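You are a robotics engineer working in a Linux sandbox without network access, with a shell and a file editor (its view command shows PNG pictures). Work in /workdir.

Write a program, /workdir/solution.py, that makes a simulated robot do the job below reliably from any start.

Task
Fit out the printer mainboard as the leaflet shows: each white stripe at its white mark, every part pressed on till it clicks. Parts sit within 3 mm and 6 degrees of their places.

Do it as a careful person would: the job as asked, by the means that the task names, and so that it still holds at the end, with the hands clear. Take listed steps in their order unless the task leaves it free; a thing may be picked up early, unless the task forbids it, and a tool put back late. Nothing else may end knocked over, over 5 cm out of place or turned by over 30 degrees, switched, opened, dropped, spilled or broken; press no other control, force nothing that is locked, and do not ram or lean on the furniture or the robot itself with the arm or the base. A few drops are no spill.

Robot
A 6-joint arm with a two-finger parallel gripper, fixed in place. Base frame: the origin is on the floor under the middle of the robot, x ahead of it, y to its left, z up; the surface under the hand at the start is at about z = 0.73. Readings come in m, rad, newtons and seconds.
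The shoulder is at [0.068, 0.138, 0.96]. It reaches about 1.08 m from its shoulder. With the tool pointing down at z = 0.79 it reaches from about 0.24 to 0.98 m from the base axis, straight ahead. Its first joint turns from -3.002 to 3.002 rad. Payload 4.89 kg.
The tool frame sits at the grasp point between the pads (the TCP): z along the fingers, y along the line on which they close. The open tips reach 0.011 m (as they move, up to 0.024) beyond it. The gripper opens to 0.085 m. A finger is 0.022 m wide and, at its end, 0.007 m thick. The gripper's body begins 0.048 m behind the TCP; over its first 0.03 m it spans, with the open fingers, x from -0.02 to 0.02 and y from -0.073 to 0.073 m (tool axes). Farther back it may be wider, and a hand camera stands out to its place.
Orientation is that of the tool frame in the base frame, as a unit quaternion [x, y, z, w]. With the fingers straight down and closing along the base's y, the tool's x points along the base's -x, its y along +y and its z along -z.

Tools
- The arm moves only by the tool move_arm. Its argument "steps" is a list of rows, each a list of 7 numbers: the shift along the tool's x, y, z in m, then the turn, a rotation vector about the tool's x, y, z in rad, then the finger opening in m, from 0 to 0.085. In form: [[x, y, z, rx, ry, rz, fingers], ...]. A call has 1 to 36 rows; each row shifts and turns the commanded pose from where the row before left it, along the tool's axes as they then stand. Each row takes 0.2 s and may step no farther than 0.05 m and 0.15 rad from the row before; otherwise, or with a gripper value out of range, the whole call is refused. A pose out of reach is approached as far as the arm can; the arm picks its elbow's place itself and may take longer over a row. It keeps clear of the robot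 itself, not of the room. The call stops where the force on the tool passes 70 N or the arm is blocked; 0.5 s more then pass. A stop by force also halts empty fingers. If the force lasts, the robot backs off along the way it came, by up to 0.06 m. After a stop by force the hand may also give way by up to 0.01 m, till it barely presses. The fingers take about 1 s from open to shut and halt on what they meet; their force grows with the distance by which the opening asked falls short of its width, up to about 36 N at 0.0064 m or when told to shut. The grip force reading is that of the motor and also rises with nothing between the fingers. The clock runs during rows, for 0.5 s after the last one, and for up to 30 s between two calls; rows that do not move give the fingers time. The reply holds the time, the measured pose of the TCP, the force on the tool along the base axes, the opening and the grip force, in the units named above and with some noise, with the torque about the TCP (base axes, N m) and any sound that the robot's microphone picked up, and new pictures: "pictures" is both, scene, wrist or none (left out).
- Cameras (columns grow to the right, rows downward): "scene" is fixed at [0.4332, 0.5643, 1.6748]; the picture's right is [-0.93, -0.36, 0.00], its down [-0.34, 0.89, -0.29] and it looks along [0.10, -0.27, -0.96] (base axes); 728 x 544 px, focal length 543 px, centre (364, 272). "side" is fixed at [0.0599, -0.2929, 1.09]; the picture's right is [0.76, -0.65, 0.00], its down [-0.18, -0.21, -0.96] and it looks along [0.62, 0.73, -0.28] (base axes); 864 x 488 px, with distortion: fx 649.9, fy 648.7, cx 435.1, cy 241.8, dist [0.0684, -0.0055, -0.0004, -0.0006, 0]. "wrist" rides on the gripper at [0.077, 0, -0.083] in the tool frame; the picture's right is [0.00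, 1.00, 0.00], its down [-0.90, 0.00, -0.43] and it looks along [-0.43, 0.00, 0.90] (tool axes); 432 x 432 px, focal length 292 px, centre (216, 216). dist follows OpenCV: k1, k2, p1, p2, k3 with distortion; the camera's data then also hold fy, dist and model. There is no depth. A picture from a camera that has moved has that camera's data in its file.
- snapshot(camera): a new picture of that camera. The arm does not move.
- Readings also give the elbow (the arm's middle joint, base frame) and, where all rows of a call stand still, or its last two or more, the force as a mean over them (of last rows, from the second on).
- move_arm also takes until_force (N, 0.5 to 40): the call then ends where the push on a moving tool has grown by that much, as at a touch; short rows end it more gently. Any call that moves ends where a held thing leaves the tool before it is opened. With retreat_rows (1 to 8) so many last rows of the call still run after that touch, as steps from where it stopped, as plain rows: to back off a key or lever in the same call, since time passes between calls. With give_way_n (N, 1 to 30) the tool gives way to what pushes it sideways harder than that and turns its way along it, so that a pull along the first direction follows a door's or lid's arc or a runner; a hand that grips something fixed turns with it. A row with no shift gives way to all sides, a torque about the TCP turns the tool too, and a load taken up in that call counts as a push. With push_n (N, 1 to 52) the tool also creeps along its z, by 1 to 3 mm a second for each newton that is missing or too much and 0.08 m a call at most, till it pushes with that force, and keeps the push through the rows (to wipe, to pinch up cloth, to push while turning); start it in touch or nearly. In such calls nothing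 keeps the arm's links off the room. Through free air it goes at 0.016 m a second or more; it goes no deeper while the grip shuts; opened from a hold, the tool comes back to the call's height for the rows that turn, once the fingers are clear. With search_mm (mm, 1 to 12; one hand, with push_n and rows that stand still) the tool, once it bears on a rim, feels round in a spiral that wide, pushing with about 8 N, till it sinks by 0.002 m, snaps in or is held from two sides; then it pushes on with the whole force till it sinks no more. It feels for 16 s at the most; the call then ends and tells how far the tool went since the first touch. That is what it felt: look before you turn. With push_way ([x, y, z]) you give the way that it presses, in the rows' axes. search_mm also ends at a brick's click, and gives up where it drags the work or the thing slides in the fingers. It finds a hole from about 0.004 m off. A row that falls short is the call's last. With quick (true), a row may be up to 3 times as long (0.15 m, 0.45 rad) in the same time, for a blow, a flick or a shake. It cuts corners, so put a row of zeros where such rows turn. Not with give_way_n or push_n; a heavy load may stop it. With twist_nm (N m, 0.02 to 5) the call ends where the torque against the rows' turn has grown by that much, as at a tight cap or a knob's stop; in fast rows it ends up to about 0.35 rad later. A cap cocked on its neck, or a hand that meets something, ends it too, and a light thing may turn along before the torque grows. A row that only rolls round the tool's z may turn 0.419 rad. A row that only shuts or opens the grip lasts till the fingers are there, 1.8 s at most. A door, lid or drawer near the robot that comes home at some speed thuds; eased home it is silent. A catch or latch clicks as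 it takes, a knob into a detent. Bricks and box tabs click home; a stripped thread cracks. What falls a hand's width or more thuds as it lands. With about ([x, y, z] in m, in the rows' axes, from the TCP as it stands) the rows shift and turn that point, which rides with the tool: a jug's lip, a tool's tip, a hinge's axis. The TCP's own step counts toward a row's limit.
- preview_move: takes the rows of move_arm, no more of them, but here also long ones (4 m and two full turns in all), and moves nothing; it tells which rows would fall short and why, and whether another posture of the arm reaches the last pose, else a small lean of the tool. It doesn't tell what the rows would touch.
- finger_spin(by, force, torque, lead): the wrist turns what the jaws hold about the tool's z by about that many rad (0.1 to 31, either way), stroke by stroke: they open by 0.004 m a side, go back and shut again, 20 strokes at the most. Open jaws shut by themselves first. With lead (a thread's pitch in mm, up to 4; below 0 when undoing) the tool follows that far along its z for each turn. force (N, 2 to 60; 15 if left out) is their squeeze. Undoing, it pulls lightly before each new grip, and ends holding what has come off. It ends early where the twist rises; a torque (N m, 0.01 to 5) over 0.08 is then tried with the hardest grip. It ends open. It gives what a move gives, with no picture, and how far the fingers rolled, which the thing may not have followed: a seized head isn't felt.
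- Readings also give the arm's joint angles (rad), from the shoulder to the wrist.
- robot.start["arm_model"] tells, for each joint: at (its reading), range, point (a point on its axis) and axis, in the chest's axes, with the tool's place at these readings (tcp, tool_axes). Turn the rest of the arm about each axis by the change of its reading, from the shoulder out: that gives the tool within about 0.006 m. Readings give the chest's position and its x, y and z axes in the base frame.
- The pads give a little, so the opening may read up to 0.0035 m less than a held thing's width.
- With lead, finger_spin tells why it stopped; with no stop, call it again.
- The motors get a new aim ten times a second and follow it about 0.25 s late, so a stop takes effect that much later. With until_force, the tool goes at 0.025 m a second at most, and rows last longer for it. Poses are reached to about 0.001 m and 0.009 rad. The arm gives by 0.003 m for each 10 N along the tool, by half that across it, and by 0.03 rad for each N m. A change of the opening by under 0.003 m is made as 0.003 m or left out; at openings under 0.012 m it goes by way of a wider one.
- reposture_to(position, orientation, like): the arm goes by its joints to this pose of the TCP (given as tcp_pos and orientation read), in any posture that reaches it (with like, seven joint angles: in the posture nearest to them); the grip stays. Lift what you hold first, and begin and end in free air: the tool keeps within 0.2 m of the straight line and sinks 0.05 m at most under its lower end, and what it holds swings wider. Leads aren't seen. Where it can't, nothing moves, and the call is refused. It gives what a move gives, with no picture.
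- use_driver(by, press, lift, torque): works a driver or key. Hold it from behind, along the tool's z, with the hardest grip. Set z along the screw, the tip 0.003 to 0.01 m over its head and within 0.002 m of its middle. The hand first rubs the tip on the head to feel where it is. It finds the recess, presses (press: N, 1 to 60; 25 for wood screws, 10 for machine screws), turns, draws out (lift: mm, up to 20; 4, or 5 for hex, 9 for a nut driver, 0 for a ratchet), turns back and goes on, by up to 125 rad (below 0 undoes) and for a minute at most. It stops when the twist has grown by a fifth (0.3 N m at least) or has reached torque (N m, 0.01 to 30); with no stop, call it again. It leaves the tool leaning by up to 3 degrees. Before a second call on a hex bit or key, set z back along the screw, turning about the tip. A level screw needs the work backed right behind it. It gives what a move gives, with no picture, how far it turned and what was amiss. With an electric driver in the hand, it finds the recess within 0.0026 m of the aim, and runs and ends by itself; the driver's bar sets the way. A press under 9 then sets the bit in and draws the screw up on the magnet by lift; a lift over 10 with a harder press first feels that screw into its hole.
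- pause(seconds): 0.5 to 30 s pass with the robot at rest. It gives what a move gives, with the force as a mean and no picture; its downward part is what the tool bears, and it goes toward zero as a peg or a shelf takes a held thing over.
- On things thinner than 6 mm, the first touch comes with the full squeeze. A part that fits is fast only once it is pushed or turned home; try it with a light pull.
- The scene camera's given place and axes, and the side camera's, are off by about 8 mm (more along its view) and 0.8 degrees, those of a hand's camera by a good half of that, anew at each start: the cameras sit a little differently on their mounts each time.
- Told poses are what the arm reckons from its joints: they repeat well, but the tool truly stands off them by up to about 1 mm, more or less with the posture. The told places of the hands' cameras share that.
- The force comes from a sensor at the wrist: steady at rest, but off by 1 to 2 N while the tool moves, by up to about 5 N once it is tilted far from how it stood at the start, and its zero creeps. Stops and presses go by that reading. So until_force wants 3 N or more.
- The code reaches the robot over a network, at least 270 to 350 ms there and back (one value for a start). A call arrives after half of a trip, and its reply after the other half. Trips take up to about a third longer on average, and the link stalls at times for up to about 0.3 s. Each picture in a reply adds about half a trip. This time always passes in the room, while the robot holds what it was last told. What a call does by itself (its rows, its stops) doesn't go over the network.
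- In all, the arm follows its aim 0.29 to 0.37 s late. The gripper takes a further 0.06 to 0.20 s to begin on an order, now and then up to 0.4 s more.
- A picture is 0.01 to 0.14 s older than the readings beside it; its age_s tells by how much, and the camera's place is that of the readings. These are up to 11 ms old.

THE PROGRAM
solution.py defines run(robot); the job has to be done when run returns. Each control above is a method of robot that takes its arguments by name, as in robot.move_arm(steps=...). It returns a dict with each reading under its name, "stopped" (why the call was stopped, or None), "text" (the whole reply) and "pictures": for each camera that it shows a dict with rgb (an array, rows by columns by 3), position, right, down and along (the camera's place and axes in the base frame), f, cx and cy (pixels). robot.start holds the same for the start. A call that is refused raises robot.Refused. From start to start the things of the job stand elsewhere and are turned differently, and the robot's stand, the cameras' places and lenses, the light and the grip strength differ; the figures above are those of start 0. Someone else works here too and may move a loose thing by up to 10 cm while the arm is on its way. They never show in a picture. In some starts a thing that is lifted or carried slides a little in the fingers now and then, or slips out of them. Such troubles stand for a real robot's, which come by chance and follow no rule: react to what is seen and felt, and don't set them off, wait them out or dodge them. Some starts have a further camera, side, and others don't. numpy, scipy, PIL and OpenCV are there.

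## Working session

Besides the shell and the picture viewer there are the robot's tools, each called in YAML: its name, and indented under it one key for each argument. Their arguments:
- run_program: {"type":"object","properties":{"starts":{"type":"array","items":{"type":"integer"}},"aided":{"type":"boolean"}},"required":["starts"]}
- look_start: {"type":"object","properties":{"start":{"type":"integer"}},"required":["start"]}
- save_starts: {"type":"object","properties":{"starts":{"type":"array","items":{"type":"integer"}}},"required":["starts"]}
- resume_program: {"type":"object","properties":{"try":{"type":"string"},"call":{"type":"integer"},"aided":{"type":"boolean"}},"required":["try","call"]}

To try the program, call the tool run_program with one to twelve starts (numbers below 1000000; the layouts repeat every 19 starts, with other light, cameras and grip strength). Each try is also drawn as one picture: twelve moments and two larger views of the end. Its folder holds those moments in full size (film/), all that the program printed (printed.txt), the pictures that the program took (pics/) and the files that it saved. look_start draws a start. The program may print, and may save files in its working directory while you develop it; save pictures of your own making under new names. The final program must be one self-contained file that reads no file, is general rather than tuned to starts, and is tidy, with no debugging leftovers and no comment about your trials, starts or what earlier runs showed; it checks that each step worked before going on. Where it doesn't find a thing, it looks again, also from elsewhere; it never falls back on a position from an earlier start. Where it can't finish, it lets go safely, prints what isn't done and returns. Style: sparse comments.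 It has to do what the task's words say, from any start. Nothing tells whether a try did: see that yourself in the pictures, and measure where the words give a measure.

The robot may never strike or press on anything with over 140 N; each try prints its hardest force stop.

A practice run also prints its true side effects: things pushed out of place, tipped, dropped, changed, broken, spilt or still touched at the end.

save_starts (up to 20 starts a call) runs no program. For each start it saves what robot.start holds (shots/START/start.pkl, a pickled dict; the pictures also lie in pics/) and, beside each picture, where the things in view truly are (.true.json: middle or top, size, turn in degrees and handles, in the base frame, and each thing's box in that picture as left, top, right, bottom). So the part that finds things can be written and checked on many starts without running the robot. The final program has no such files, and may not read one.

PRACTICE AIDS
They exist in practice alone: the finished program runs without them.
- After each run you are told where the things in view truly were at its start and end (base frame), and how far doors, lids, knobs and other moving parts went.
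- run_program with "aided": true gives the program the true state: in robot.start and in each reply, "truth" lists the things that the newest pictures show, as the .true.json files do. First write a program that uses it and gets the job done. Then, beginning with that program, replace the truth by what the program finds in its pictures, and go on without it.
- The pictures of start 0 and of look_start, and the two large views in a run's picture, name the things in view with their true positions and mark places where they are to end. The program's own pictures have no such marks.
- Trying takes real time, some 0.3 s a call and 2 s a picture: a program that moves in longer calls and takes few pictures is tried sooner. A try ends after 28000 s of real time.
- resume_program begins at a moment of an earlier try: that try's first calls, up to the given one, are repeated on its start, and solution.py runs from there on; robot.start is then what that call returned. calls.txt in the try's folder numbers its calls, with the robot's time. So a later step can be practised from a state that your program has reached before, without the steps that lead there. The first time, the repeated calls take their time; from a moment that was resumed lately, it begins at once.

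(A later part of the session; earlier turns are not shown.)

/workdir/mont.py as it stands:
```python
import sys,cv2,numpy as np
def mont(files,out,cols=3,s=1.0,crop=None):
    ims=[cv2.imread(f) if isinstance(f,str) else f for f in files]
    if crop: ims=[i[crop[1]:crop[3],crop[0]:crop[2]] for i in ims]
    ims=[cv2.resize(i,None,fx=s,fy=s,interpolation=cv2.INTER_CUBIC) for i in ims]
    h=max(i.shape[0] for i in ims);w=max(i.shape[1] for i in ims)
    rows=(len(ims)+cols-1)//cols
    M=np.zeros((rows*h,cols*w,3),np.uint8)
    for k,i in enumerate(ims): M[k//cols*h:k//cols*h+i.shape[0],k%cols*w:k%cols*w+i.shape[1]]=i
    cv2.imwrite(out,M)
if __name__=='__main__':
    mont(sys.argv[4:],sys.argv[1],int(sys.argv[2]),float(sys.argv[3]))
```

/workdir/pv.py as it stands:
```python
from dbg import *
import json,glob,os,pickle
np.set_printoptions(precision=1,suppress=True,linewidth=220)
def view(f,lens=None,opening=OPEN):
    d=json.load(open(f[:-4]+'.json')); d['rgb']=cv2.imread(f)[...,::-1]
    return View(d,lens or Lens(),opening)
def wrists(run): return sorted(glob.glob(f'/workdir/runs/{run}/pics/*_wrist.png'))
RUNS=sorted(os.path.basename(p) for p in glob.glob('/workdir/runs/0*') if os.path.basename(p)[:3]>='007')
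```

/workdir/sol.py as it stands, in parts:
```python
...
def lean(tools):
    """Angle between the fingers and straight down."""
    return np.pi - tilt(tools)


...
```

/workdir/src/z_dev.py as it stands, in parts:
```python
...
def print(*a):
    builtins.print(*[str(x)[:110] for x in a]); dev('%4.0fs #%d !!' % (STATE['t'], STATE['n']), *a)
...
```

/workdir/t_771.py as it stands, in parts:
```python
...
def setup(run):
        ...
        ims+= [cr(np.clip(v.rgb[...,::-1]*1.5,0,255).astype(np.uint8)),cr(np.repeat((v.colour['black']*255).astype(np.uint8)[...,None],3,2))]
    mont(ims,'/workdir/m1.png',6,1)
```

run_program:
  starts: [905345,996030,436886,139157,30833,647537,410221,398357,337580,289478,194892,541586]

```text
start 905345: the program ran to its end; ended at 942 s after 308 calls; force stops 0; side effects: none; picture: runs/025_start905345/film.png
truly, at the start (base frame, m): stepper driver middle [0.677, 0.568, 0.747], turned -76.0 degrees; stepper driver middle [0.789, 0.525, 0.747], turned 116.0 degrees; stepper driver middle [0.673, 0.47, 0.747], turned -8.0 degrees; stepper driver middle [0.839, 0.595, 0.747], turned -36.0 degrees; terminal block middle [0.596, 0.542, 0.738], turned -108.0 degrees; bed relay middle [0.838, 0.131, 0.75], turned 16.0 degrees; radio module middle [0.689, 0.146, 0.746], turned 149.0 degrees; fan bridge middle [0.853, 0.366, 0.759], turned 95.0 degrees; yellow bench cloth middle [0.806, -0.133, 0.749], its own corners [[0.742, -0.066, 0.739], [0.791, -0.137, 0.73], [0.779, -0.179, 0.742], [0.86, -0.062, 0.731]], 25% lying open
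truly, at the end (base frame, m): stepper driver middle [0.741, 0.347, 0.757], turned -90.0 degrees; stepper driver middle [0.741, 0.279, 0.757], turned -90.0 degrees; stepper driver middle [0.741, 0.381, 0.757], turned -90.0 degrees; stepper driver middle [0.741, 0.313, 0.757], turned -90.0 degrees; terminal block middle [0.682, 0.385, 0.757], turned -90.0 degrees; bed relay middle [0.686, 0.33, 0.759], turned 90.0 degrees; radio module middle [0.688, 0.275, 0.754], turned -90.0 degrees; fan bridge middle [0.741, 0.33, 0.768], turned 90.0 degrees; printer mainboard middle [0.714, 0.33, 0.747], turned -90.0 degrees; printer spares board middle [0.735, 0.33, 0.737], turned -90.0 degrees; mainboard leaflet middle [1.024, 0.342, 0.863], turned -91.0 degrees
Looking again: the stepper driver may have been moved
Looking again: the stepper driver is not where it was seen
Looking again: the stepper driver may have been moved
All parts are pressed on.

start 996030: the program ran to its end; ended at 1205 s after 376 calls; force stops 0; side effects: none; picture: runs/025_start996030/film.png
truly, at the start (base frame, m): stepper driver middle [0.521, 0.529, 0.747], turned -104.0 degrees; stepper driver middle [0.699, 0.427, 0.747], turned 4.0 degrees; stepper driver middle [0.471, 0.542, 0.747], turned -163.0 degrees; stepper driver middle [0.448, 0.259, 0.74], turned 178.0 degrees; terminal block middle [0.644, 0.555, 0.748], turned 58.0 degrees; bed relay middle [0.648, 0.408, 0.75], turned 44.0 degrees; radio module middle [0.545, 0.086, 0.746], turned -34.0 degrees; fan bridge middle [0.679, 0.28, 0.759], turned -90.0 degrees; yellow bench cloth middle [0.656, -0.183, 0.749], its own corners [[0.592, -0.116, 0.739], [0.641, -0.187, 0.73], [0.629, -0.229, 0.742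], [0.71, -0.112, 0.731]], 25% lying open; printer mainboard middle [0.563, 0.28, 0.747], turned -90.0 degrees; printer spares board middle [0.585, 0.28, 0.737], turned -90.0 degrees; mainboard leaflet middle [0.828, 0.233, 0.863], turned -88.0 degrees
truly, at the end (base frame, m): stepper driver middle [0.59, 0.263, 0.757], turned -90.0 degrees; stepper driver middle [0.59, 0.331, 0.757], turned -90.0 degrees; stepper driver middle [0.59, 0.297, 0.757], turned -90.0 degrees; stepper driver middle [0.59, 0.229, 0.757], turned -89.0 degrees; terminal block middle [0.531, 0.335, 0.757], turned -90.0 degrees; bed relay middle [0.535, 0.28, 0.759], turned 90.0 degrees; radio module middle [0.537, 0.225, 0.754], turned -90.0 degrees; fan bridge middle [0.59, 0.28, 0.768], turned -90.0 degrees; printer mainboard middle [0.563, 0.28, 0.747], turned -90.0 degrees; printer spares board middle [0.585, 0.28, 0.737], turned -90.0 degrees; mainboard leaflet middle [0.828, 0.233, 0.863], turned -88.0 degrees
Looking again: the stepper driver is not where it was seen
Looking again: stopped in row 5: the held thing left the tool; the commanded pose is now the measured one
Looking again: the stepper driver may have been moved
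Looking again: the stepper driver is not where it was seen
Looking again: the stepper driver may have been moved
Looking again: stopped in row 8: the held thing left the tool; the commanded pose is now the measured one
Looking again: the radio module is not where it was seen
Looking again: the radio module may have been moved
All parts are pressed on.

start 436886: the program ran to its end; ended at 740 s after 255 calls; force stops 0; side effects: none; picture: runs/025_start436886/film.png
truly, at the start (base frame, m): stepper driver middle [0.708, 0.534, 0.747], turned -78.0 degrees; stepper driver middle [0.711, 0.47, 0.747], turned 38.0 degrees; stepper driver middle [0.614, 0.552, 0.747], turned 96.0 degrees; stepper driver middle [0.54, 0.583, 0.741], turned 100.0 degrees; terminal block middle [0.586, 0.495, 0.748], turned 71.0 degrees; bed relay middle [0.728, 0.42, 0.75], turned -76.0 degrees; radio module middle [0.552, 0.018, 0.746], turned -94.0 degrees; fan bridge middle [0.729, 0.28, 0.759], turned -90.0 degrees; printer mainboard middle [0.613, 0.28, 0.747], turned -90.0 degrees; printer spares board middle [0.635, 0.28, 0.737], turned -90.0 degrees
truly, at the end (base frame, m): stepper driver middle [0.641, 0.297, 0.757], turned -90.0 degrees; stepper driver middle [0.641, 0.331, 0.757], turned -90.0 degrees; stepper driver middle [0.641, 0.263, 0.757], turned -89.0 degrees; stepper driver middle [0.641, 0.229, 0.757], turned -90.0 degrees; terminal block middle [0.582, 0.335, 0.757], turned -90.0 degrees; bed relay middle [0.586, 0.28, 0.758], turned -90.0 degrees; radio module middle [0.588, 0.225, 0.754], turned -90.0 degrees; fan bridge middle [0.641, 0.28, 0.768], turned -90.0 degrees; printer mainboard middle [0.614, 0.28, 0.747],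 turned -90.0 degrees; printer spares board middle [0.635, 0.28, 0.737], turned -90.0 degrees; mainboard leaflet middle [0.927, 0.212, 0.863], turned -103.0 degrees
All parts are pressed on.

start 139157: the program ran to its end; ended at 723 s after 238 calls; force stops 0; side effects: none; picture: runs/025_start139157/film.png
truly, at the start (base frame, m): stepper driver middle [0.582, 0.467, 0.747], turned 141.0 degrees; stepper driver middle [0.668, 0.446, 0.747], turned -39.0 degrees; stepper driver middle [0.589, 0.357, 0.747], turned 164.0 degrees; stepper driver middle [0.53, 0.432, 0.747], turned -4.0 degrees; terminal block middle [0.614, 0.516, 0.747], turned -125.0 degrees; bed relay middle [0.645, 0.038, 0.75], turned -92.0 degrees; radio module middle [0.656, -0.031, 0.746], turned 36.0 degrees; fan bridge middle [0.729, 0.23, 0.759], turned -90.0 degrees; yellow bench cloth middle [0.706, -0.233, 0.749], its own corners [[0.642, -0.166, 0.739], [0.691, -0.237, 0.73], [0.679, -0.279, 0.742], [0.76, -0.162, 0.731]], 25% lying open; printer mainboard middle [0.613, 0.23, 0.747], turned -90.0 degrees; printer spares board middle [0.635, 0.23, 0.737], turned -90.0 degrees
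truly, at the end (base frame, m): stepper driver middle [0.641, 0.179, 0.757], turned -91.0 degrees; stepper driver middle [0.641, 0.247, 0.757], turned -90.0 degrees; stepper driver middle [0.641, 0.213, 0.757], turned -90.0 degrees; stepper driver middle [0.641, 0.281, 0.757], turned -90.0 degrees; terminal block middle [0.582, 0.286, 0.757], turned -90.0 degrees; bed relay middle [0.586, 0.231, 0.759], turned -90.0 degrees; radio module middle [0.588, 0.176, 0.755], turned -90.0 degrees; fan bridge middle [0.641, 0.23, 0.768], turned -90.0 degrees; printer mainboard middle [0.614, 0.231, 0.747], turned -90.0 degrees; printer spares board middle [0.635, 0.23, 0.737], turned -90.0 degrees; mainboard leaflet middle [0.893, 0.201, 0.863], turned -95.0 degrees
All parts are pressed on.

start 30833: the program ran to its end; ended at 891 s after 291 calls; force stops 0; side effects: none; picture: runs/025_start30833/film.png
truly, at the start (base frame, m): stepper driver middle [0.563, 0.509, 0.747], turned -14.0 degrees; stepper driver middle [0.643, 0.401, 0.747], turned 92.0 degrees; stepper driver middle [0.707, 0.521, 0.742], turned 90.0 degrees; stepper driver middle [0.589, 0.418, 0.747], turned -142.0 degrees; terminal block middle [0.594, 0.458, 0.748], turned -178.0 degrees; bed relay middle [0.66, 0.077, 0.75], turned -86.0 degrees; radio module middle [0.547, -0.033, 0.746], turned -32.0 degrees; fan bridge middle [0.729, 0.23, 0.759], turned -90.0 degrees; printer mainboard middle [0.613, 0.23, 0.747], turned -90.0 degrees; printer spares board middle [0.635, 0.23, 0.737], turned -90.0 degrees; mainboard leaflet middle [0.912, 0.289, 0.863], turned -94.0 degrees
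truly, at the end (base frame, m): stepper driver middle [0.641, 0.247, 0.757], turned -90.0 degrees; stepper driver middle [0.641, 0.281, 0.757], turned -90.0 degrees; stepper driver middle [0.641, 0.213, 0.757], turned -90.0 degrees; stepper driver middle [0.641, 0.179, 0.757], turned -90.0 degrees; terminal block middle [0.582, 0.285, 0.757], turned -90.0 degrees; bed relay middle [0.586, 0.23, 0.758], turned -90.0 degrees; radio module middle [0.588, 0.175, 0.754], turned -91.0 degrees; fan bridge middle [0.641, 0.23, 0.768], turned -90.0 degrees; printer mainboard middle [0.614, 0.23, 0.747], turned -90.0 degrees; printer spares board middle [0.635, 0.23, 0.737], turned -90.0 degrees; mainboard leaflet middle [0.912, 0.289, 0.863], turned -94.0 degrees
Looking again: stopped in row 15: the held thing left the tool; the commanded pose is now the measured one
Looking again: stopped in row 6: the held thing left the tool; the commanded pose is now the measured one
All parts are pressed on.

start 647537: the program ran to its end; ended at 805 s after 268 calls; force stops 0; side effects: none; picture: runs/025_start647537/film.png
truly, at the start (base frame, m): stepper driver middle [0.518, 0.437, 0.747], turned -28.0 degrees; stepper driver middle [0.663, 0.489, 0.747], turned 135.0 degrees; stepper driver middle [0.598, 0.619, 0.743], turned 103.0 degrees; stepper driver middle [0.624, 0.155, 0.747], turned 138.0 degrees; terminal block middle [0.537, 0.5, 0.748], turned 96.0 degrees; bed relay middle [0.722, 0.165, 0.75], turned 16.0 degrees; radio module middle [0.557, 0.108, 0.746], turned 2.0 degrees; fan bridge middle [0.736, 0.428, 0.759], turned -93.0 degrees; yellow bench cloth middle [0.706, -0.133, 0.749], its own corners [[0.642, -0.066, 0.739],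 [0.691, -0.137, 0.73], [0.679, -0.179, 0.742], [0.76, -0.062, 0.731]], 25% lying open; printer mainboard middle [0.613, 0.33, 0.747], turned -90.0 degrees; printer spares board middle [0.635, 0.33, 0.737], turned -90.0 degrees
truly, at the end (base frame, m): stepper driver middle [0.641, 0.347, 0.757], turned -90.0 degrees; stepper driver middle [0.641, 0.313, 0.757], turned -90.0 degrees; stepper driver middle [0.641, 0.381, 0.757], turned -90.0 degrees; stepper driver middle [0.641, 0.279, 0.757], turned -90.0 degrees; terminal block middle [0.582, 0.385, 0.757], turned -90.0 degrees; bed relay middle [0.586, 0.33, 0.758], turned 90.0 degrees; radio module middle [0.588, 0.275, 0.754], turned -90.0 degrees; fan bridge middle [0.641, 0.33, 0.768], turned -90.0 degrees; printer mainboard middle [0.614, 0.33, 0.747], turned -90.0 degrees; printer spares board middle [0.635, 0.33, 0.737], turned -90.0 degrees; mainboard leaflet middle [0.91, 0.351, 0.863], turned -90.0 degrees
Looking again: stopped in row 5: the held thing left the tool; the commanded pose is now the measured one
Looking again: the stepper driver may have been moved
All parts are pressed on.

start 410221: the program ran to its end; ended at 781 s after 260 calls; force stops 0; side effects: none; picture: runs/025_start410221/film.png
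truly, at the start (base frame, m): stepper driver middle [0.483, 0.607, 0.747], turned 150.0 degrees; stepper driver middle [0.682, 0.502, 0.747], turned -25.0 degrees; stepper driver middle [0.527, 0.454, 0.747], turned -58.0 degrees; stepper driver middle [0.561, 0.189, 0.747], turned 135.0 degrees; terminal block middle [0.492, 0.496, 0.748], turned 149.0 degrees; bed relay middle [0.651, 0.133, 0.75], turned 164.0 degrees; radio module middle [0.46, 0.371, 0.744], turned 177.0 degrees; fan bridge middle [0.679, 0.33, 0.759], turned -90.0 degrees; printer mainboard middle [0.563, 0.33, 0.747], turned -90.0 degrees; printer spares board middle [0.585, 0.33, 0.737], turned -90.0 degrees
truly, at the end (base frame, m): stepper driver middle [0.59, 0.279, 0.757], turned -90.0 degrees; stepper driver middle [0.59, 0.347, 0.757], turned -90.0 degrees; stepper driver middle [0.59, 0.381, 0.757], turned -90.0 degrees; stepper driver middle [0.59, 0.313, 0.757], turned -90.0 degrees; terminal block middle [0.531, 0.385, 0.757], turned -89.0 degrees; bed relay middle [0.535, 0.33, 0.758], turned 90.0 degrees; radio module middle [0.537, 0.275, 0.754], turned -91.0 degrees; fan bridge middle [0.59, 0.33, 0.768], turned -90.0 degrees; printer mainboard middle [0.563, 0.33, 0.747], turned -90.0 degrees; printer spares board middle [0.585, 0.33, 0.737], turned -90.0 degrees; mainboard leaflet middle [0.874, 0.376, 0.863], turned -91.0 degrees
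All parts are pressed on.

start 398357: the program ran to its end; ended at 748 s after 254 calls; force stops 0; side effects: none; picture: runs/025_start398357/film.png
truly, at the start (base frame, m): stepper driver middle [0.564, 0.478, 0.74], turned 105.0 degrees; stepper driver middle [0.66, 0.343, 0.747], turned -170.0 degrees; stepper driver middle [0.471, 0.256, 0.747], turned -4.0 degrees; stepper driver middle [0.699, 0.406, 0.747], turned 39.0 degrees; terminal block middle [0.506, 0.34, 0.748], turned -105.0 degrees; bed relay middle [0.669, 0.029, 0.75], turned 128.0 degrees; radio module middle [0.488, 0.031, 0.746], turned 40.0 degrees; fan bridge middle [0.679, 0.18, 0.759], turned -90.0 degrees; printer mainboard middle [0.563, 0.18, 0.747], turned -90.0 degrees; printer spares board middle [0.585, 0.18, 0.737], turned -90.0 degrees
truly, at the end (base frame, m): stepper driver middle [0.591, 0.129, 0.757], turned -89.0 degrees; stepper driver middle [0.591, 0.163, 0.757], turned -90.0 degrees; stepper driver middle [0.59, 0.231, 0.757], turned -90.0 degrees; stepper driver middle [0.591, 0.197, 0.757], turned -89.0 degrees; terminal block middle [0.531, 0.235, 0.757], turned -90.0 degrees; bed relay middle [0.536, 0.18, 0.758], turned 90.0 degrees; radio module middle [0.538, 0.125, 0.754], turned -90.0 degrees; fan bridge middle [0.591, 0.18, 0.768], turned -90.0 degrees; printer mainboard middle [0.564, 0.18, 0.747], turned -90.0 degrees; printer spares board middle [0.585, 0.18, 0.737], turned -90.0 degrees; mainboard leaflet middle [0.882, 0.135, 0.863], turned -89.0 degrees
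All parts are pressed on.

start 337580: the program ran to its end; ended at 785 s after 258 calls; force stops 0; side effects: none; picture: runs/025_start337580/film.png
truly, at the start (base frame, m): stepper driver middle [0.571, 0.357, 0.747], turned -36.0 degrees; stepper driver middle [0.672, 0.369, 0.747], turned 153.0 degrees; stepper driver middle [0.553, 0.508, 0.747], turned -128.0 degrees; stepper driver middle [0.568, 0.06, 0.747], turned -138.0 degrees; terminal block middle [0.497, 0.35, 0.738], turned 60.0 degrees; bed relay middle [0.644, 0.021, 0.75], turned -79.0 degrees; radio module middle [0.657, -0.044, 0.746], turned -99.0 degrees; fan bridge middle [0.729, 0.23, 0.759], turned -90.0 degrees; printer mainboard middle [0.613, 0.23, 0.747], turned -90.0 degrees; printer spares board middle [0.635, 0.23, 0.737], turned -90.0 degrees
truly, at the end (base frame, m): stepper driver middle [0.641, 0.281, 0.757], turned -90.0 degrees; stepper driver middle [0.641, 0.213, 0.757], turned -90.0 degrees; stepper driver middle [0.641, 0.247, 0.757], turned -92.0 degrees; stepper driver middle [0.641, 0.179, 0.757], turned -90.0 degrees; terminal block middle [0.582, 0.285, 0.757], turned -90.0 degrees; bed relay middle [0.586, 0.23, 0.758], turned -90.0 degrees; radio module middle [0.588, 0.175, 0.754], turned -90.0 degrees; fan bridge middle [0.641, 0.23, 0.768], turned -90.0 degrees; printer mainboard middle [0.614, 0.23, 0.747], turned -90.0 degrees; printer spares board middle [0.635, 0.23, 0.737], turned -90.0 degrees; mainboard leaflet middle [0.929, 0.163, 0.863], turned -93.0 degrees
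Looking again: stopped in row 9: the held thing left the tool; the commanded pose is now the measured one
All parts are pressed on.

start 289478: the program ran to its end; ended at 1366 s after 258 calls; force stops 0; side effects: none; picture: runs/025_start289478/film.png
truly, at the start (base frame, m): stepper driver middle [0.595, 0.392, 0.74], turned 123.0 degrees; stepper driver middle [0.819, 0.518, 0.747], turned -125.0 degrees; stepper driver middle [0.66, 0.459, 0.747], turned 21.0 degrees; stepper driver middle [0.629, 0.537, 0.747], turned 12.0 degrees; terminal block middle [0.733, 0.452, 0.748], turned 9.0 degrees; bed relay middle [0.848, 0.16, 0.75], turned 116.0 degrees; radio module middle [0.616, 0.147, 0.746], turned 150.0 degrees; fan bridge middle [0.829, 0.33, 0.759], turned -90.0 degrees; yellow bench cloth middle [0.806, -0.133, 0.749], its own corners [[0.742, -0.066, 0.739], [0.791, -0.137, 0.73], [0.779, -0.179, 0.742], [0.86, -0.062, 0.731]], 25% lying open
truly, at the end (base frame, m): stepper driver middle [0.74, 0.313, 0.757], turned -90.0 degrees; stepper driver middle [0.94, 0.514, 0.74], turned 4.0 degrees; stepper driver middle [0.74, 0.381, 0.757], turned -90.0 degrees; stepper driver middle [0.74, 0.347, 0.757], turned -90.0 degrees; terminal block middle [0.733, 0.452, 0.748], turned 9.0 degrees; bed relay middle [0.848, 0.16, 0.75], turned 116.0 degrees; radio module middle [0.616, 0.147, 0.746], turned 150.0 degrees; fan bridge middle [0.829, 0.33, 0.759], turned -90.0 degrees; printer mainboard middle [0.713, 0.33, 0.747], turned -90.0 degrees; printer spares board middle [0.735, 0.33, 0.737], turned -90.0 degrees; mainboard leaflet middle [1.036, 0.293, 0.863], turned -87.0 degrees
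Looking again: stopped in row 14: the held thing left the tool; the commanded pose is now the measured one
Looking again: no room to take the stepper driver
Looking again: stopped in row 2: the held thing left the tool; the commanded pose is now the measured one
Looking again: no room to take the stepper driver
Looking again: no room to take the stepper driver
Looking again: no room to take the stepper driver
Looking again: no room to take the stepper driver
Looking again: no room to take the stepper driver
Looking again: no room to take the stepper driver
Looking again: no room to take the stepper driver
Looking again: no room to take the stepper driver
Looking again: no room to take the stepper driver
Looking again: no room to take the stepper driver
Looking again: no room to take the stepper driver
Looking again: no room to take the stepper driver
Looking again: no room to take the stepper driver
Looking again: no room to take the stepper driver
Looking again: no room to take the stepper driver
Looking again: no room to take the stepper driver
Looking again: no room to take the stepper driver
Looking again: no room to take the stepper driver
Looking again: no room to take the stepper driver
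Looking again: no room to take the stepper driver
Looking again: no room to take the stepper driver
Looking again: no room to take the stepper driver
Looking again: no room to take the stepper driver
Looking again: no room to take the stepper driver
Looking again: no room to take the stepper driver
Looking again: no room to take the stepper driver
Looking again: no room to take the stepper driver
Looking again: no room to take the stepper driver
Looking again: no room to take the stepper driver
Looking again: no room to take the stepper driver
Stopped: the stepper driver could not be fitted. Not fitted: stepper driver, terminal block, radio module, bed relay, fan bridge

start 194892: the program ran to its end; ended at 973 s after 319 calls; force stops 0; side effects: none; picture: runs/025_start194892/film.png
truly, at the start (base frame, m): stepper driver middle [0.632, 0.551, 0.747], turned -76.0 degrees; stepper driver middle [0.745, 0.46, 0.747], turned 34.0 degrees; stepper driver middle [0.518, 0.6, 0.747], turned 14.0 degrees; stepper driver middle [0.552, 0.546, 0.747], turned -148.0 degrees; terminal block middle [0.704, 0.601, 0.748], turned 89.0 degrees; bed relay middle [0.766, 0.158, 0.747], turned -118.0 degrees; radio module middle [0.629, 0.128, 0.746], turned 89.0 degrees; fan bridge middle [0.729, 0.33, 0.759], turned -90.0 degrees; yellow bench cloth middle [0.706, -0.133, 0.749], its own corners [[0.642, -0.066, 0.739], [0.691, -0.137, 0.73], [0.679, -0.179, 0.742], [0.76, -0.062, 0.731]], 25% lying open; printer mainboard middle [0.613, 0.33, 0.747], turned -90.0 degrees; printer spares board middle [0.635, 0.33, 0.737], turned -90.0 degrees
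truly, at the end (base frame, m): stepper driver middle [0.641, 0.382, 0.757], turned -90.0 degrees; stepper driver middle [0.641, 0.28, 0.757], turned -90.0 degrees; stepper driver middle [0.641, 0.314, 0.757], turned -90.0 degrees; stepper driver middle [0.641, 0.348, 0.757], turned -90.0 degrees; terminal block middle [0.582, 0.386, 0.757], turned -90.0 degrees; bed relay middle [0.586, 0.331, 0.759], turned -90.0 degrees; radio module middle [0.588, 0.276, 0.754], turned -90.0 degrees; fan bridge middle [0.641, 0.331, 0.768], turned -90.0 degrees; printer mainboard middle [0.614, 0.331, 0.747], turned -90.0 degrees; printer spares board middle [0.635, 0.33, 0.737], turned -90.0 degrees; mainboard leaflet middle [0.925, 0.403, 0.863], turned -91.0 degrees
Looking again: stopped in row 8: the held thing left the tool; the commanded pose is now the measured one
Looking again: stopped in row 12: the held thing left the tool; the commanded pose is now the measured one
Looking again: the stepper driver may have been moved
All parts are pressed on.

start 541586: the program ran to its end; ended at 837 s after 266 calls; force stops 0; side effects: none; picture: runs/025_start541586/film.png
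truly, at the start (base frame, m): stepper driver middle [0.474, 0.327, 0.747], turned -41.0 degrees; stepper driver middle [0.681, 0.382, 0.747], turned 48.0 degrees; stepper driver middle [0.527, 0.426, 0.747], turned -58.0 degrees; stepper driver middle [0.573, 0.445, 0.747], turned 63.0 degrees; terminal block middle [0.458, 0.437, 0.746], turned -13.0 degrees; bed relay middle [0.659, 0.005, 0.75], turned 129.0 degrees; radio module middle [0.569, 0.03, 0.746], turned -151.0 degrees; fan bridge middle [0.689, 0.245, 0.759], turned 76.0 degrees; printer mainboard middle [0.563, 0.18, 0.747], turned -90.0 degrees; printer spares board middle [0.585, 0.18, 0.737], turned -90.0 degrees; mainboard leaflet middle [0.87, 0.101, 0.863], turned -85.0 degrees
truly, at the end (base frame, m): stepper driver middle [0.59, 0.13, 0.757], turned -90.0 degrees; stepper driver middle [0.59, 0.232, 0.757], turned -90.0 degrees; stepper driver middle [0.59, 0.198, 0.757], turned -90.0 degrees; stepper driver middle [0.59, 0.164, 0.757], turned -90.0 degrees; terminal block middle [0.531, 0.236, 0.757], turned -90.0 degrees; bed relay middle [0.535, 0.181, 0.758], turned 91.0 degrees; radio module middle [0.537, 0.126, 0.754], turned -89.0 degrees; fan bridge middle [0.59, 0.181, 0.768], turned 90.0 degrees; printer mainboard middle [0.563, 0.181, 0.747], turned -90.0 degrees; printer spares board middle [0.585, 0.18, 0.737], turned -90.0 degrees; mainboard leaflet middle [0.87, 0.101, 0.863], turned -85.0 degrees
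Looking again: the stepper driver may have been moved
Looking again: the stepper driver may have been moved
Looking again: stopped in row 4: the held thing left the tool; the commanded pose is now the measured one
All parts are pressed on.
```

View /workdir/runs/025_start289478/film.png

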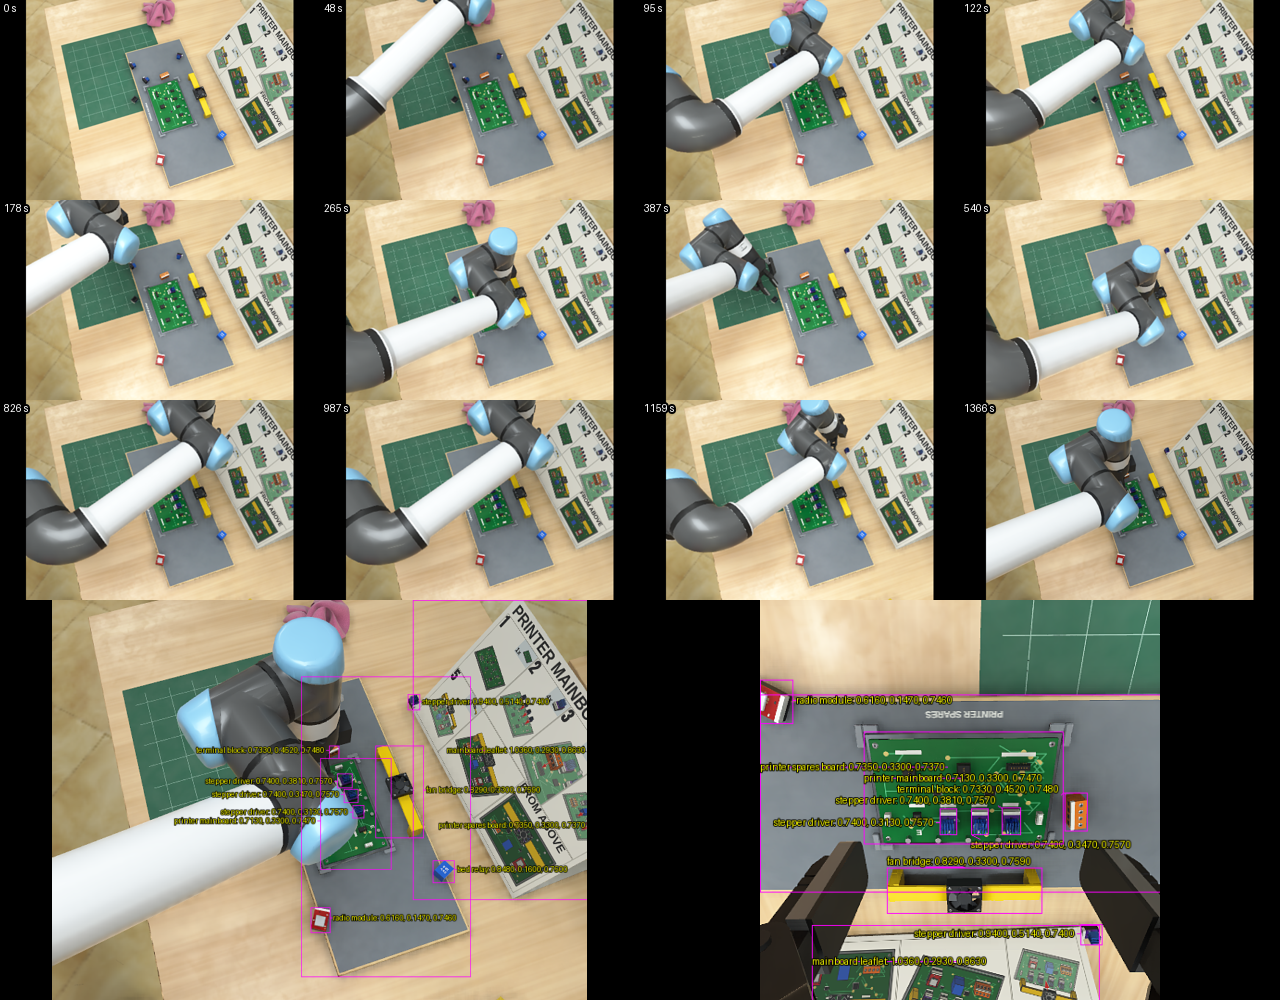

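```bash
cd /workdir && cat > t_289.py <<'E'
from t_771 import *
run='025_start289478'
fs=wrists(run); lens,b=setup(run)
print([os.path.basename(f)[:3] for f in fs])
ims=[]
for f in fs[40:76]:
    im=cv2.imread(f); cv2.putText(im,os.path.basename(f)[:3],(5,35),0,1.2,(0,0,255),3); ims.append(im)
mont(ims,'/workdir/m1.png',9,0.38)
E
python3 t_289.py
```

```text
['000', '001', '002', '004', '005', '007', '008', '010', '012', '013', '015', '016', '018', '019', '021', '022', '024', '025', '029', '047', '048', '052', '056', '061', '071', '072', '074', '075', '078', '093', '095', '097', '101', '105', '115', '116', '117', '118', '121', '130', '132', '133', '134', '135', '137', '138', '139', '142', '156', '157', '160', '174', '175', '177', '181', '185', '186', '187', '188', '191', '194', '198', '207', '208', '209', '210', '211', '213', '214', '215', '216', '217', '219', '220', '221', '222', '224', '225', '226', '227', '228', '229', '231', '232', '233', '234', '235', '236', '238', '239', '240', '241', '242', '243', '245', '246', '247', '248', '249', '250', '252', '253', '254', '255', '256', '257', '259', '260', '261', '262', '263', '264', '266', '267', '268', '269', '270', '271', '273', '274', '275', '276', '277', '278', '279', '281', '282', '283', '284', '285', '286', '287', '289', '290', '291', '292', '293', '294', '295', '297', '298', '299', '300', '301', '302', '303', '304', '305', '307', '308', '309', '310', '311', '312']
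```

```bash
cd /workdir && cat > t_289.py <<'E'
from t_771 import *
run='025_start289478'
fs=wrists(run)
ims=[]
for f in fs:
    if 198<=int(os.path.basename(f)[:3])<=232:
        im=cv2.imread(f); cv2.putText(im,os.path.basename(f)[:3],(5,35),0,1.2,(0,0,255),3); ims.append(im)
mont(ims,'/workdir/m1.png',6,0.55)
E
python3 t_289.py; sed -n 165,200p runs/025_start289478/calls.txt | tr '\n' ';'
```

```text
165 552.9 s move_arm;166 554.4 s move_arm;167 556.6 s move_arm;168 559.5 s move_arm;169 563.0 s move_arm;170 567.9 s move_arm;171 585.9 s move_arm;172 589.3 s move_arm;173 594.3 s move_arm;174 612.7 s move_arm;175 616.1 s move_arm;176 621.0 s move_arm;177 638.7 s move_arm;178 642.2 s move_arm;179 647.1 s move_arm;180 665.3 s move_arm;181 668.7 s move_arm;182 673.6 s move_arm;183 691.8 s move_arm;184 695.1 s move_arm;185 700.1 s move_arm;186 718.8 s move_arm;187 722.2 s move_arm;188 727.1 s move_arm;189 745.9 s move_arm;190 749.3 s move_arm;191 754.2 s move_arm;192 773.0 s move_arm;193 776.4 s move_arm;194 781.4 s move_arm;195 799.4 s move_arm;196 802.9 s move_arm;197 807.8 s move_arm;198 826.4 s move_arm;199 829.8 s move_arm;200 834.6 s move_arm;
```

View /workdir/m1.png

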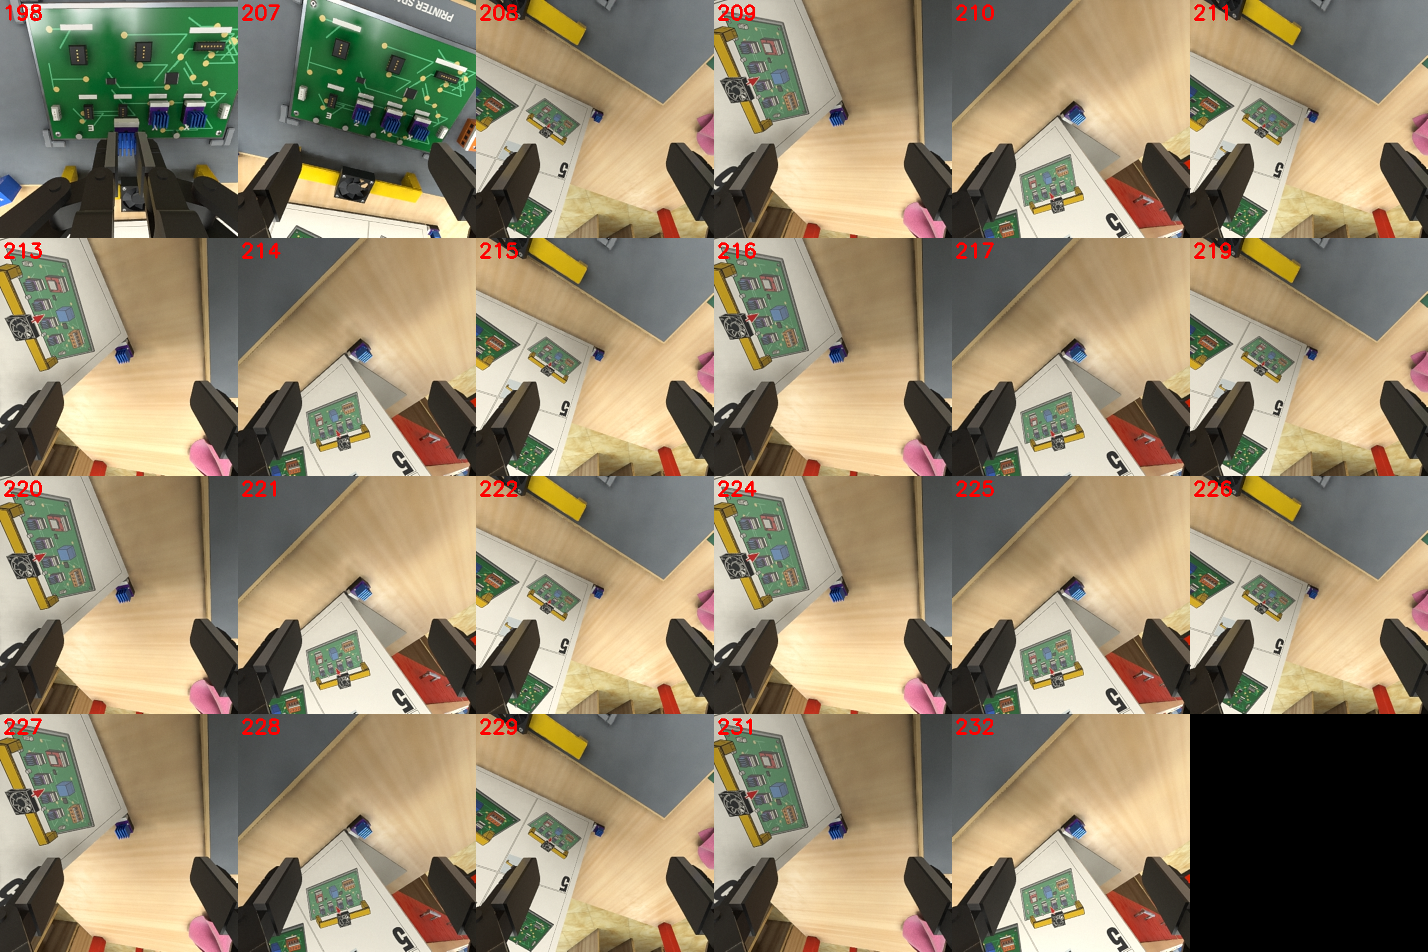

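```bash
cd /workdir && cat > t_289.py <<'E'
from t_771 import *
run='025_start289478'
fs=wrists(run)
ims=[]
for f in fs:
    if 115<=int(os.path.basename(f)[:3])<=160:
        im=cv2.imread(f); cv2.putText(im,os.path.basename(f)[:3],(5,35),0,1.2,(0,0,255),3); ims.append(im)
mont(ims,'/workdir/m1.png',6,0.55)
for f in fs:
    if 115<=int(os.path.basename(f)[:3])<=140:
        v=view(f); print(os.path.basename(f)[:3], v.tool[:3,3]*1e3, np.degrees(lean(v.tool)).round())
E
python3 t_289.py; sed -n 85,125p runs/025_start289478/calls.txt | tr '\n' ';'
```

```text
115 [738.3 346.7 841.4] 0.0
116 [770.7 504.7 935.1] 0.0
117 [818.7 513.8 817.5] 10.0
118 [811.1 527.3 818.1] 10.0
121 [805.3 502.1 793.8] 45.0
130 [731.5 521.7 979.7] 0.0
132 [858.  453.2 941.1] 10.0
133 [909.6 490.4 827.3] 20.0
134 [892.9 517.  824.4] 26.0
135 [547.  376.7 931.9] 0.0
137 [599.5 393.1 813. ] 0.0
138 [597.6 394.9 812.9] 0.0
139 [574.  387.5 809.7] 22.0
85 281.5 s move_arm;86 283.5 s move_arm;87 286.5 s move_arm;88 290.6 s move_arm;89 295.3 s move_arm;90 306.2 s move_arm;91 310.0 s move_arm;92 312.4 s move_arm;93 314.5 s move_arm;94 316.3 s move_arm;95 318.1 s move_arm;96 319.5 s move_arm;97 323.6 s move_arm;98 325.4 s move_arm;99 329.7 s move_arm;100 333.7 s move_arm;101 337.0 s move_arm;102 342.0 s move_arm;103 359.9 s move_arm;104 363.9 s move_arm;105 368.7 s move_arm;106 373.8 s move_arm;107 387.3 s move_arm;108 391.0 s move_arm;109 393.5 s move_arm;110 395.3 s move_arm;111 397.2 s move_arm;112 398.9 s move_arm;113 400.6 s move_arm;114 405.1 s move_arm;115 407.8 s move_arm;116 410.6 s move_arm;117 414.1 s move_arm;118 415.5 s move_arm;119 417.5 s move_arm;120 419.1 s move_arm;121 421.9 s move_arm;122 426.6 s move_arm;123 437.3 s move_arm;124 441.2 s move_arm;125 443.7 s move_arm;
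```

View /workdir/m1.png

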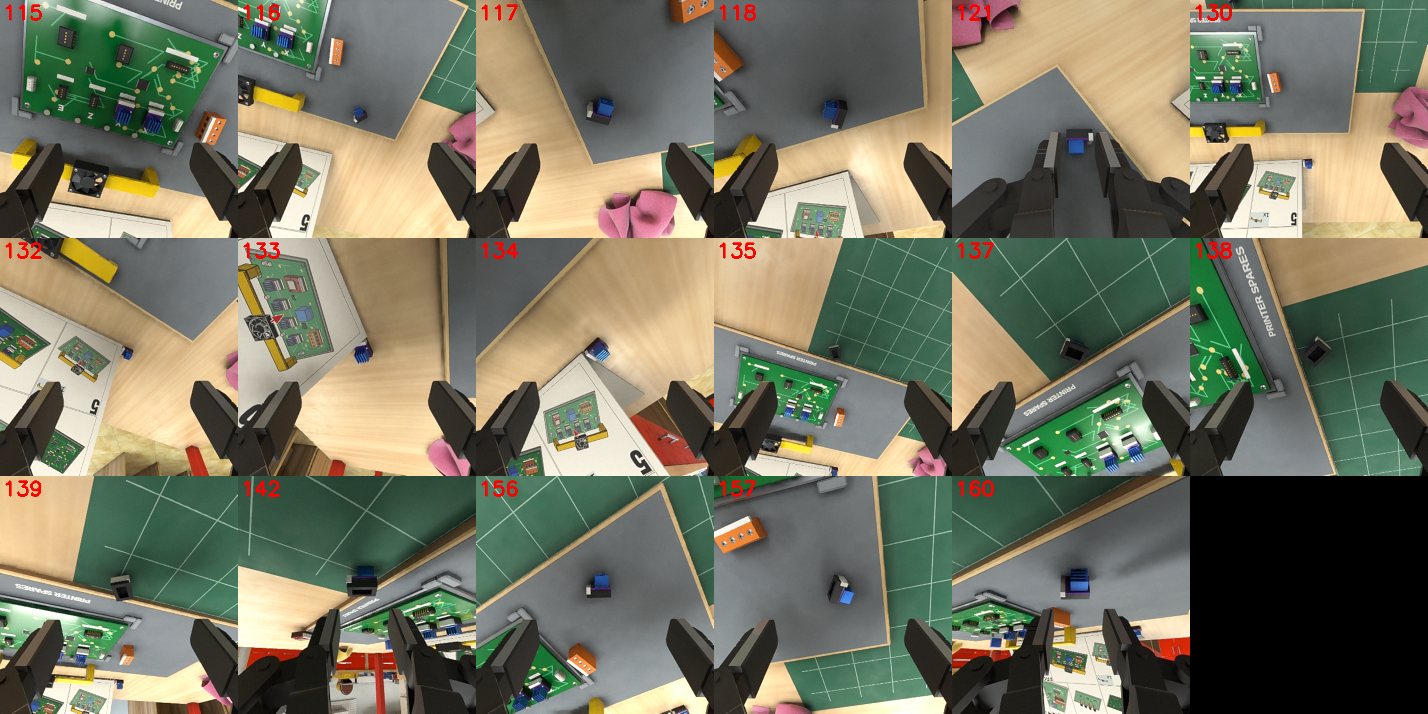

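```bash
cd /workdir && grep -n "def plan_dragging" -A26 final_v4.py; grep -n "def drag" -A18 final_v4.py; grep -n "def make_room" -A18 final_v4.py; grep -n "DRAG" final_v4.py
```

```text
1161:def plan_dragging(bench, part):
1162-    """A pose of the shut fingers on top of a part, and a way to draw it into more room; or None."""
1163-    obstacles, compass = bench.obstacles(part), turn(np.arange(12)[:, None] * np.pi / 6 * Z)
1164-    ways = compass @ (DRAG * X)
1165-    way = ways[part.shape.solids.gaps(shift(ways) @ part.T, bench.things(part), 0.1).min(1).argmax()]
1166-    corners = apply(part.T, part.shape.corners)
1167-    top = corners[corners[:, 2] > corners[:, 2].max() - 2 * MM].mean(0)
1168-    for slant in (0, 0.3, 0.6):
1169-        tools = pose(turn(slant * np.cross(Z, unit(way))) @ compass @ DOWN, top) @ shift(-tip(0) * Z)
1170-        free = np.minimum(room_at(tools, 0, 0, obstacles), clearance(shift(way) @ tools, 0, obstacles)) > LEAST_ROOM
1171-        if free.any():
1172-            return tools[np.where(free, abs(posture(tools)[1]), np.inf).argmin()], way
1173-    return None
1174-
1175-
1176-# ---------------------------------------------------------------- the job
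1177-
1178-LOOKOUTS = [(0.52, 0.26, 1.05), (0.62, 0.3, 1.1), (0.55, -0.05, 1.08), (0.45, 0.55, 1.08), (0.5, -0.35, 1.08)]
1179-BOARD_VIEWS = [(0.26, 0, 0), (0.24, -75, 0), (0.22, 20, -22), (0.22, 20, 18), (0.24, 115, 0),
1180-               (0.23, 65, 0), (0.22, -30, -15), (0.22, -35, 10), (0.2, 0, 0)]
1181-LEAFLET_VIEWS = [(-0.04, -0.03, 0.27), (0.08, -0.03, 0.27), (0.16, -0.06, 0.3), (-0.12, -0.08, 0.3)]
1182-CLOSE_UPS = [(-55, 0), (55, 0), (0, -22), (125, -18), (-125, -18)]
1183-SURVEY = [(0.26, 0.12, 0), (0, 0.12, 0), (-0.26, 0.12, 0), (-0.26, -0.05, 0), (0, -0.05, 0), (0.26, -0.05, 0)]
1184-SURVEY_ROUNDS = [(0.0, 1.0), (1.2, 1.0), (-1.2, 1.4)]
1185-TRANSIT_HEIGHT, PRESS, HARD_PRESS, ATTEMPTS = 0.045, 32, 42, 30
1186-LYING_FLAT = (2 * MM, 2 * MM, 0.05 * MM, 1e-3, 1e-3, 0.03)
1187-
1486:    def drag(self, part, goal, way):
1487-        """Slides a part along with the shut fingers on its top, and looks where it went."""
1488-        arm = self.arm
1489-        arm.opening, part.sure = 0.0, False
1490-        self.travel(raised(goal, HOVER))
1491-        if arm.descend(raised(goal, -6 * MM), 14 * MM, 3) < 12 * MM:
1492-            arm.send([STILL] * 8, push_n=5)
1493-            arm.go(shift(way) @ arm.tool, 2 * MM, until_force=12)
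1494-        self.withdraw()
1495-        self.bench.forget(part)
1496-        self.bench.scan(self.look_at(part.middle, 0.3))
1497-
1498-    def make_room(self, part, seat):
1499-        """Moves away the nearest neighbour of a part or of its place that can be got at, or else drags the part."""
1500-        bench, around = self.bench, part.solids + part.shape.solids.at(seat)
1501-        bench.setbacks += [part.middle] * 2
1502-        gaps = {other: other.shape.solids.gaps(other.T, around, 0.05).min() for other in bench.loose if other is not part}
1503-        for other in sorted((other for other in gaps if gaps[other] < 0.04), key=gaps.get):
1504-            other = self.examine(other, overview=False)
1498:    def make_room(self, part, seat):
1499-        """Moves away the nearest neighbour of a part or of its place that can be got at, or else drags the part."""
1500-        bench, around = self.bench, part.solids + part.shape.solids.at(seat)
1501-        bench.setbacks += [part.middle] * 2
1502-        gaps = {other: other.shape.solids.gaps(other.T, around, 0.05).min() for other in bench.loose if other is not part}
1503-        for other in sorted((other for other in gaps if gaps[other] < 0.04), key=gaps.get):
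1504-            other = self.examine(other, overview=False)
1505-            plan = plan_turning(bench, other)
1506-            if plan:
1507-                self.take(other, *plan)
1508-                self.put_down()
1509-                return
1510-        if plan := plan_dragging(bench, part):
1511-            self.drag(part, *plan)
1512-        else:
1513-            raise Trouble(f'no room to take the {part.shape.name}')
1514-
1515-    def advance(self, part, seat, firm):
1516-        """One step toward fitting a measured part. Returns the part, if its place is known, and whether it is on."""
983:PLAY, RELEASE_PLAY, DRAG = (12 * MM, 7 * MM), 7 * MM, 25 * MM
1164:    ways = compass @ (DRAG * X)
```

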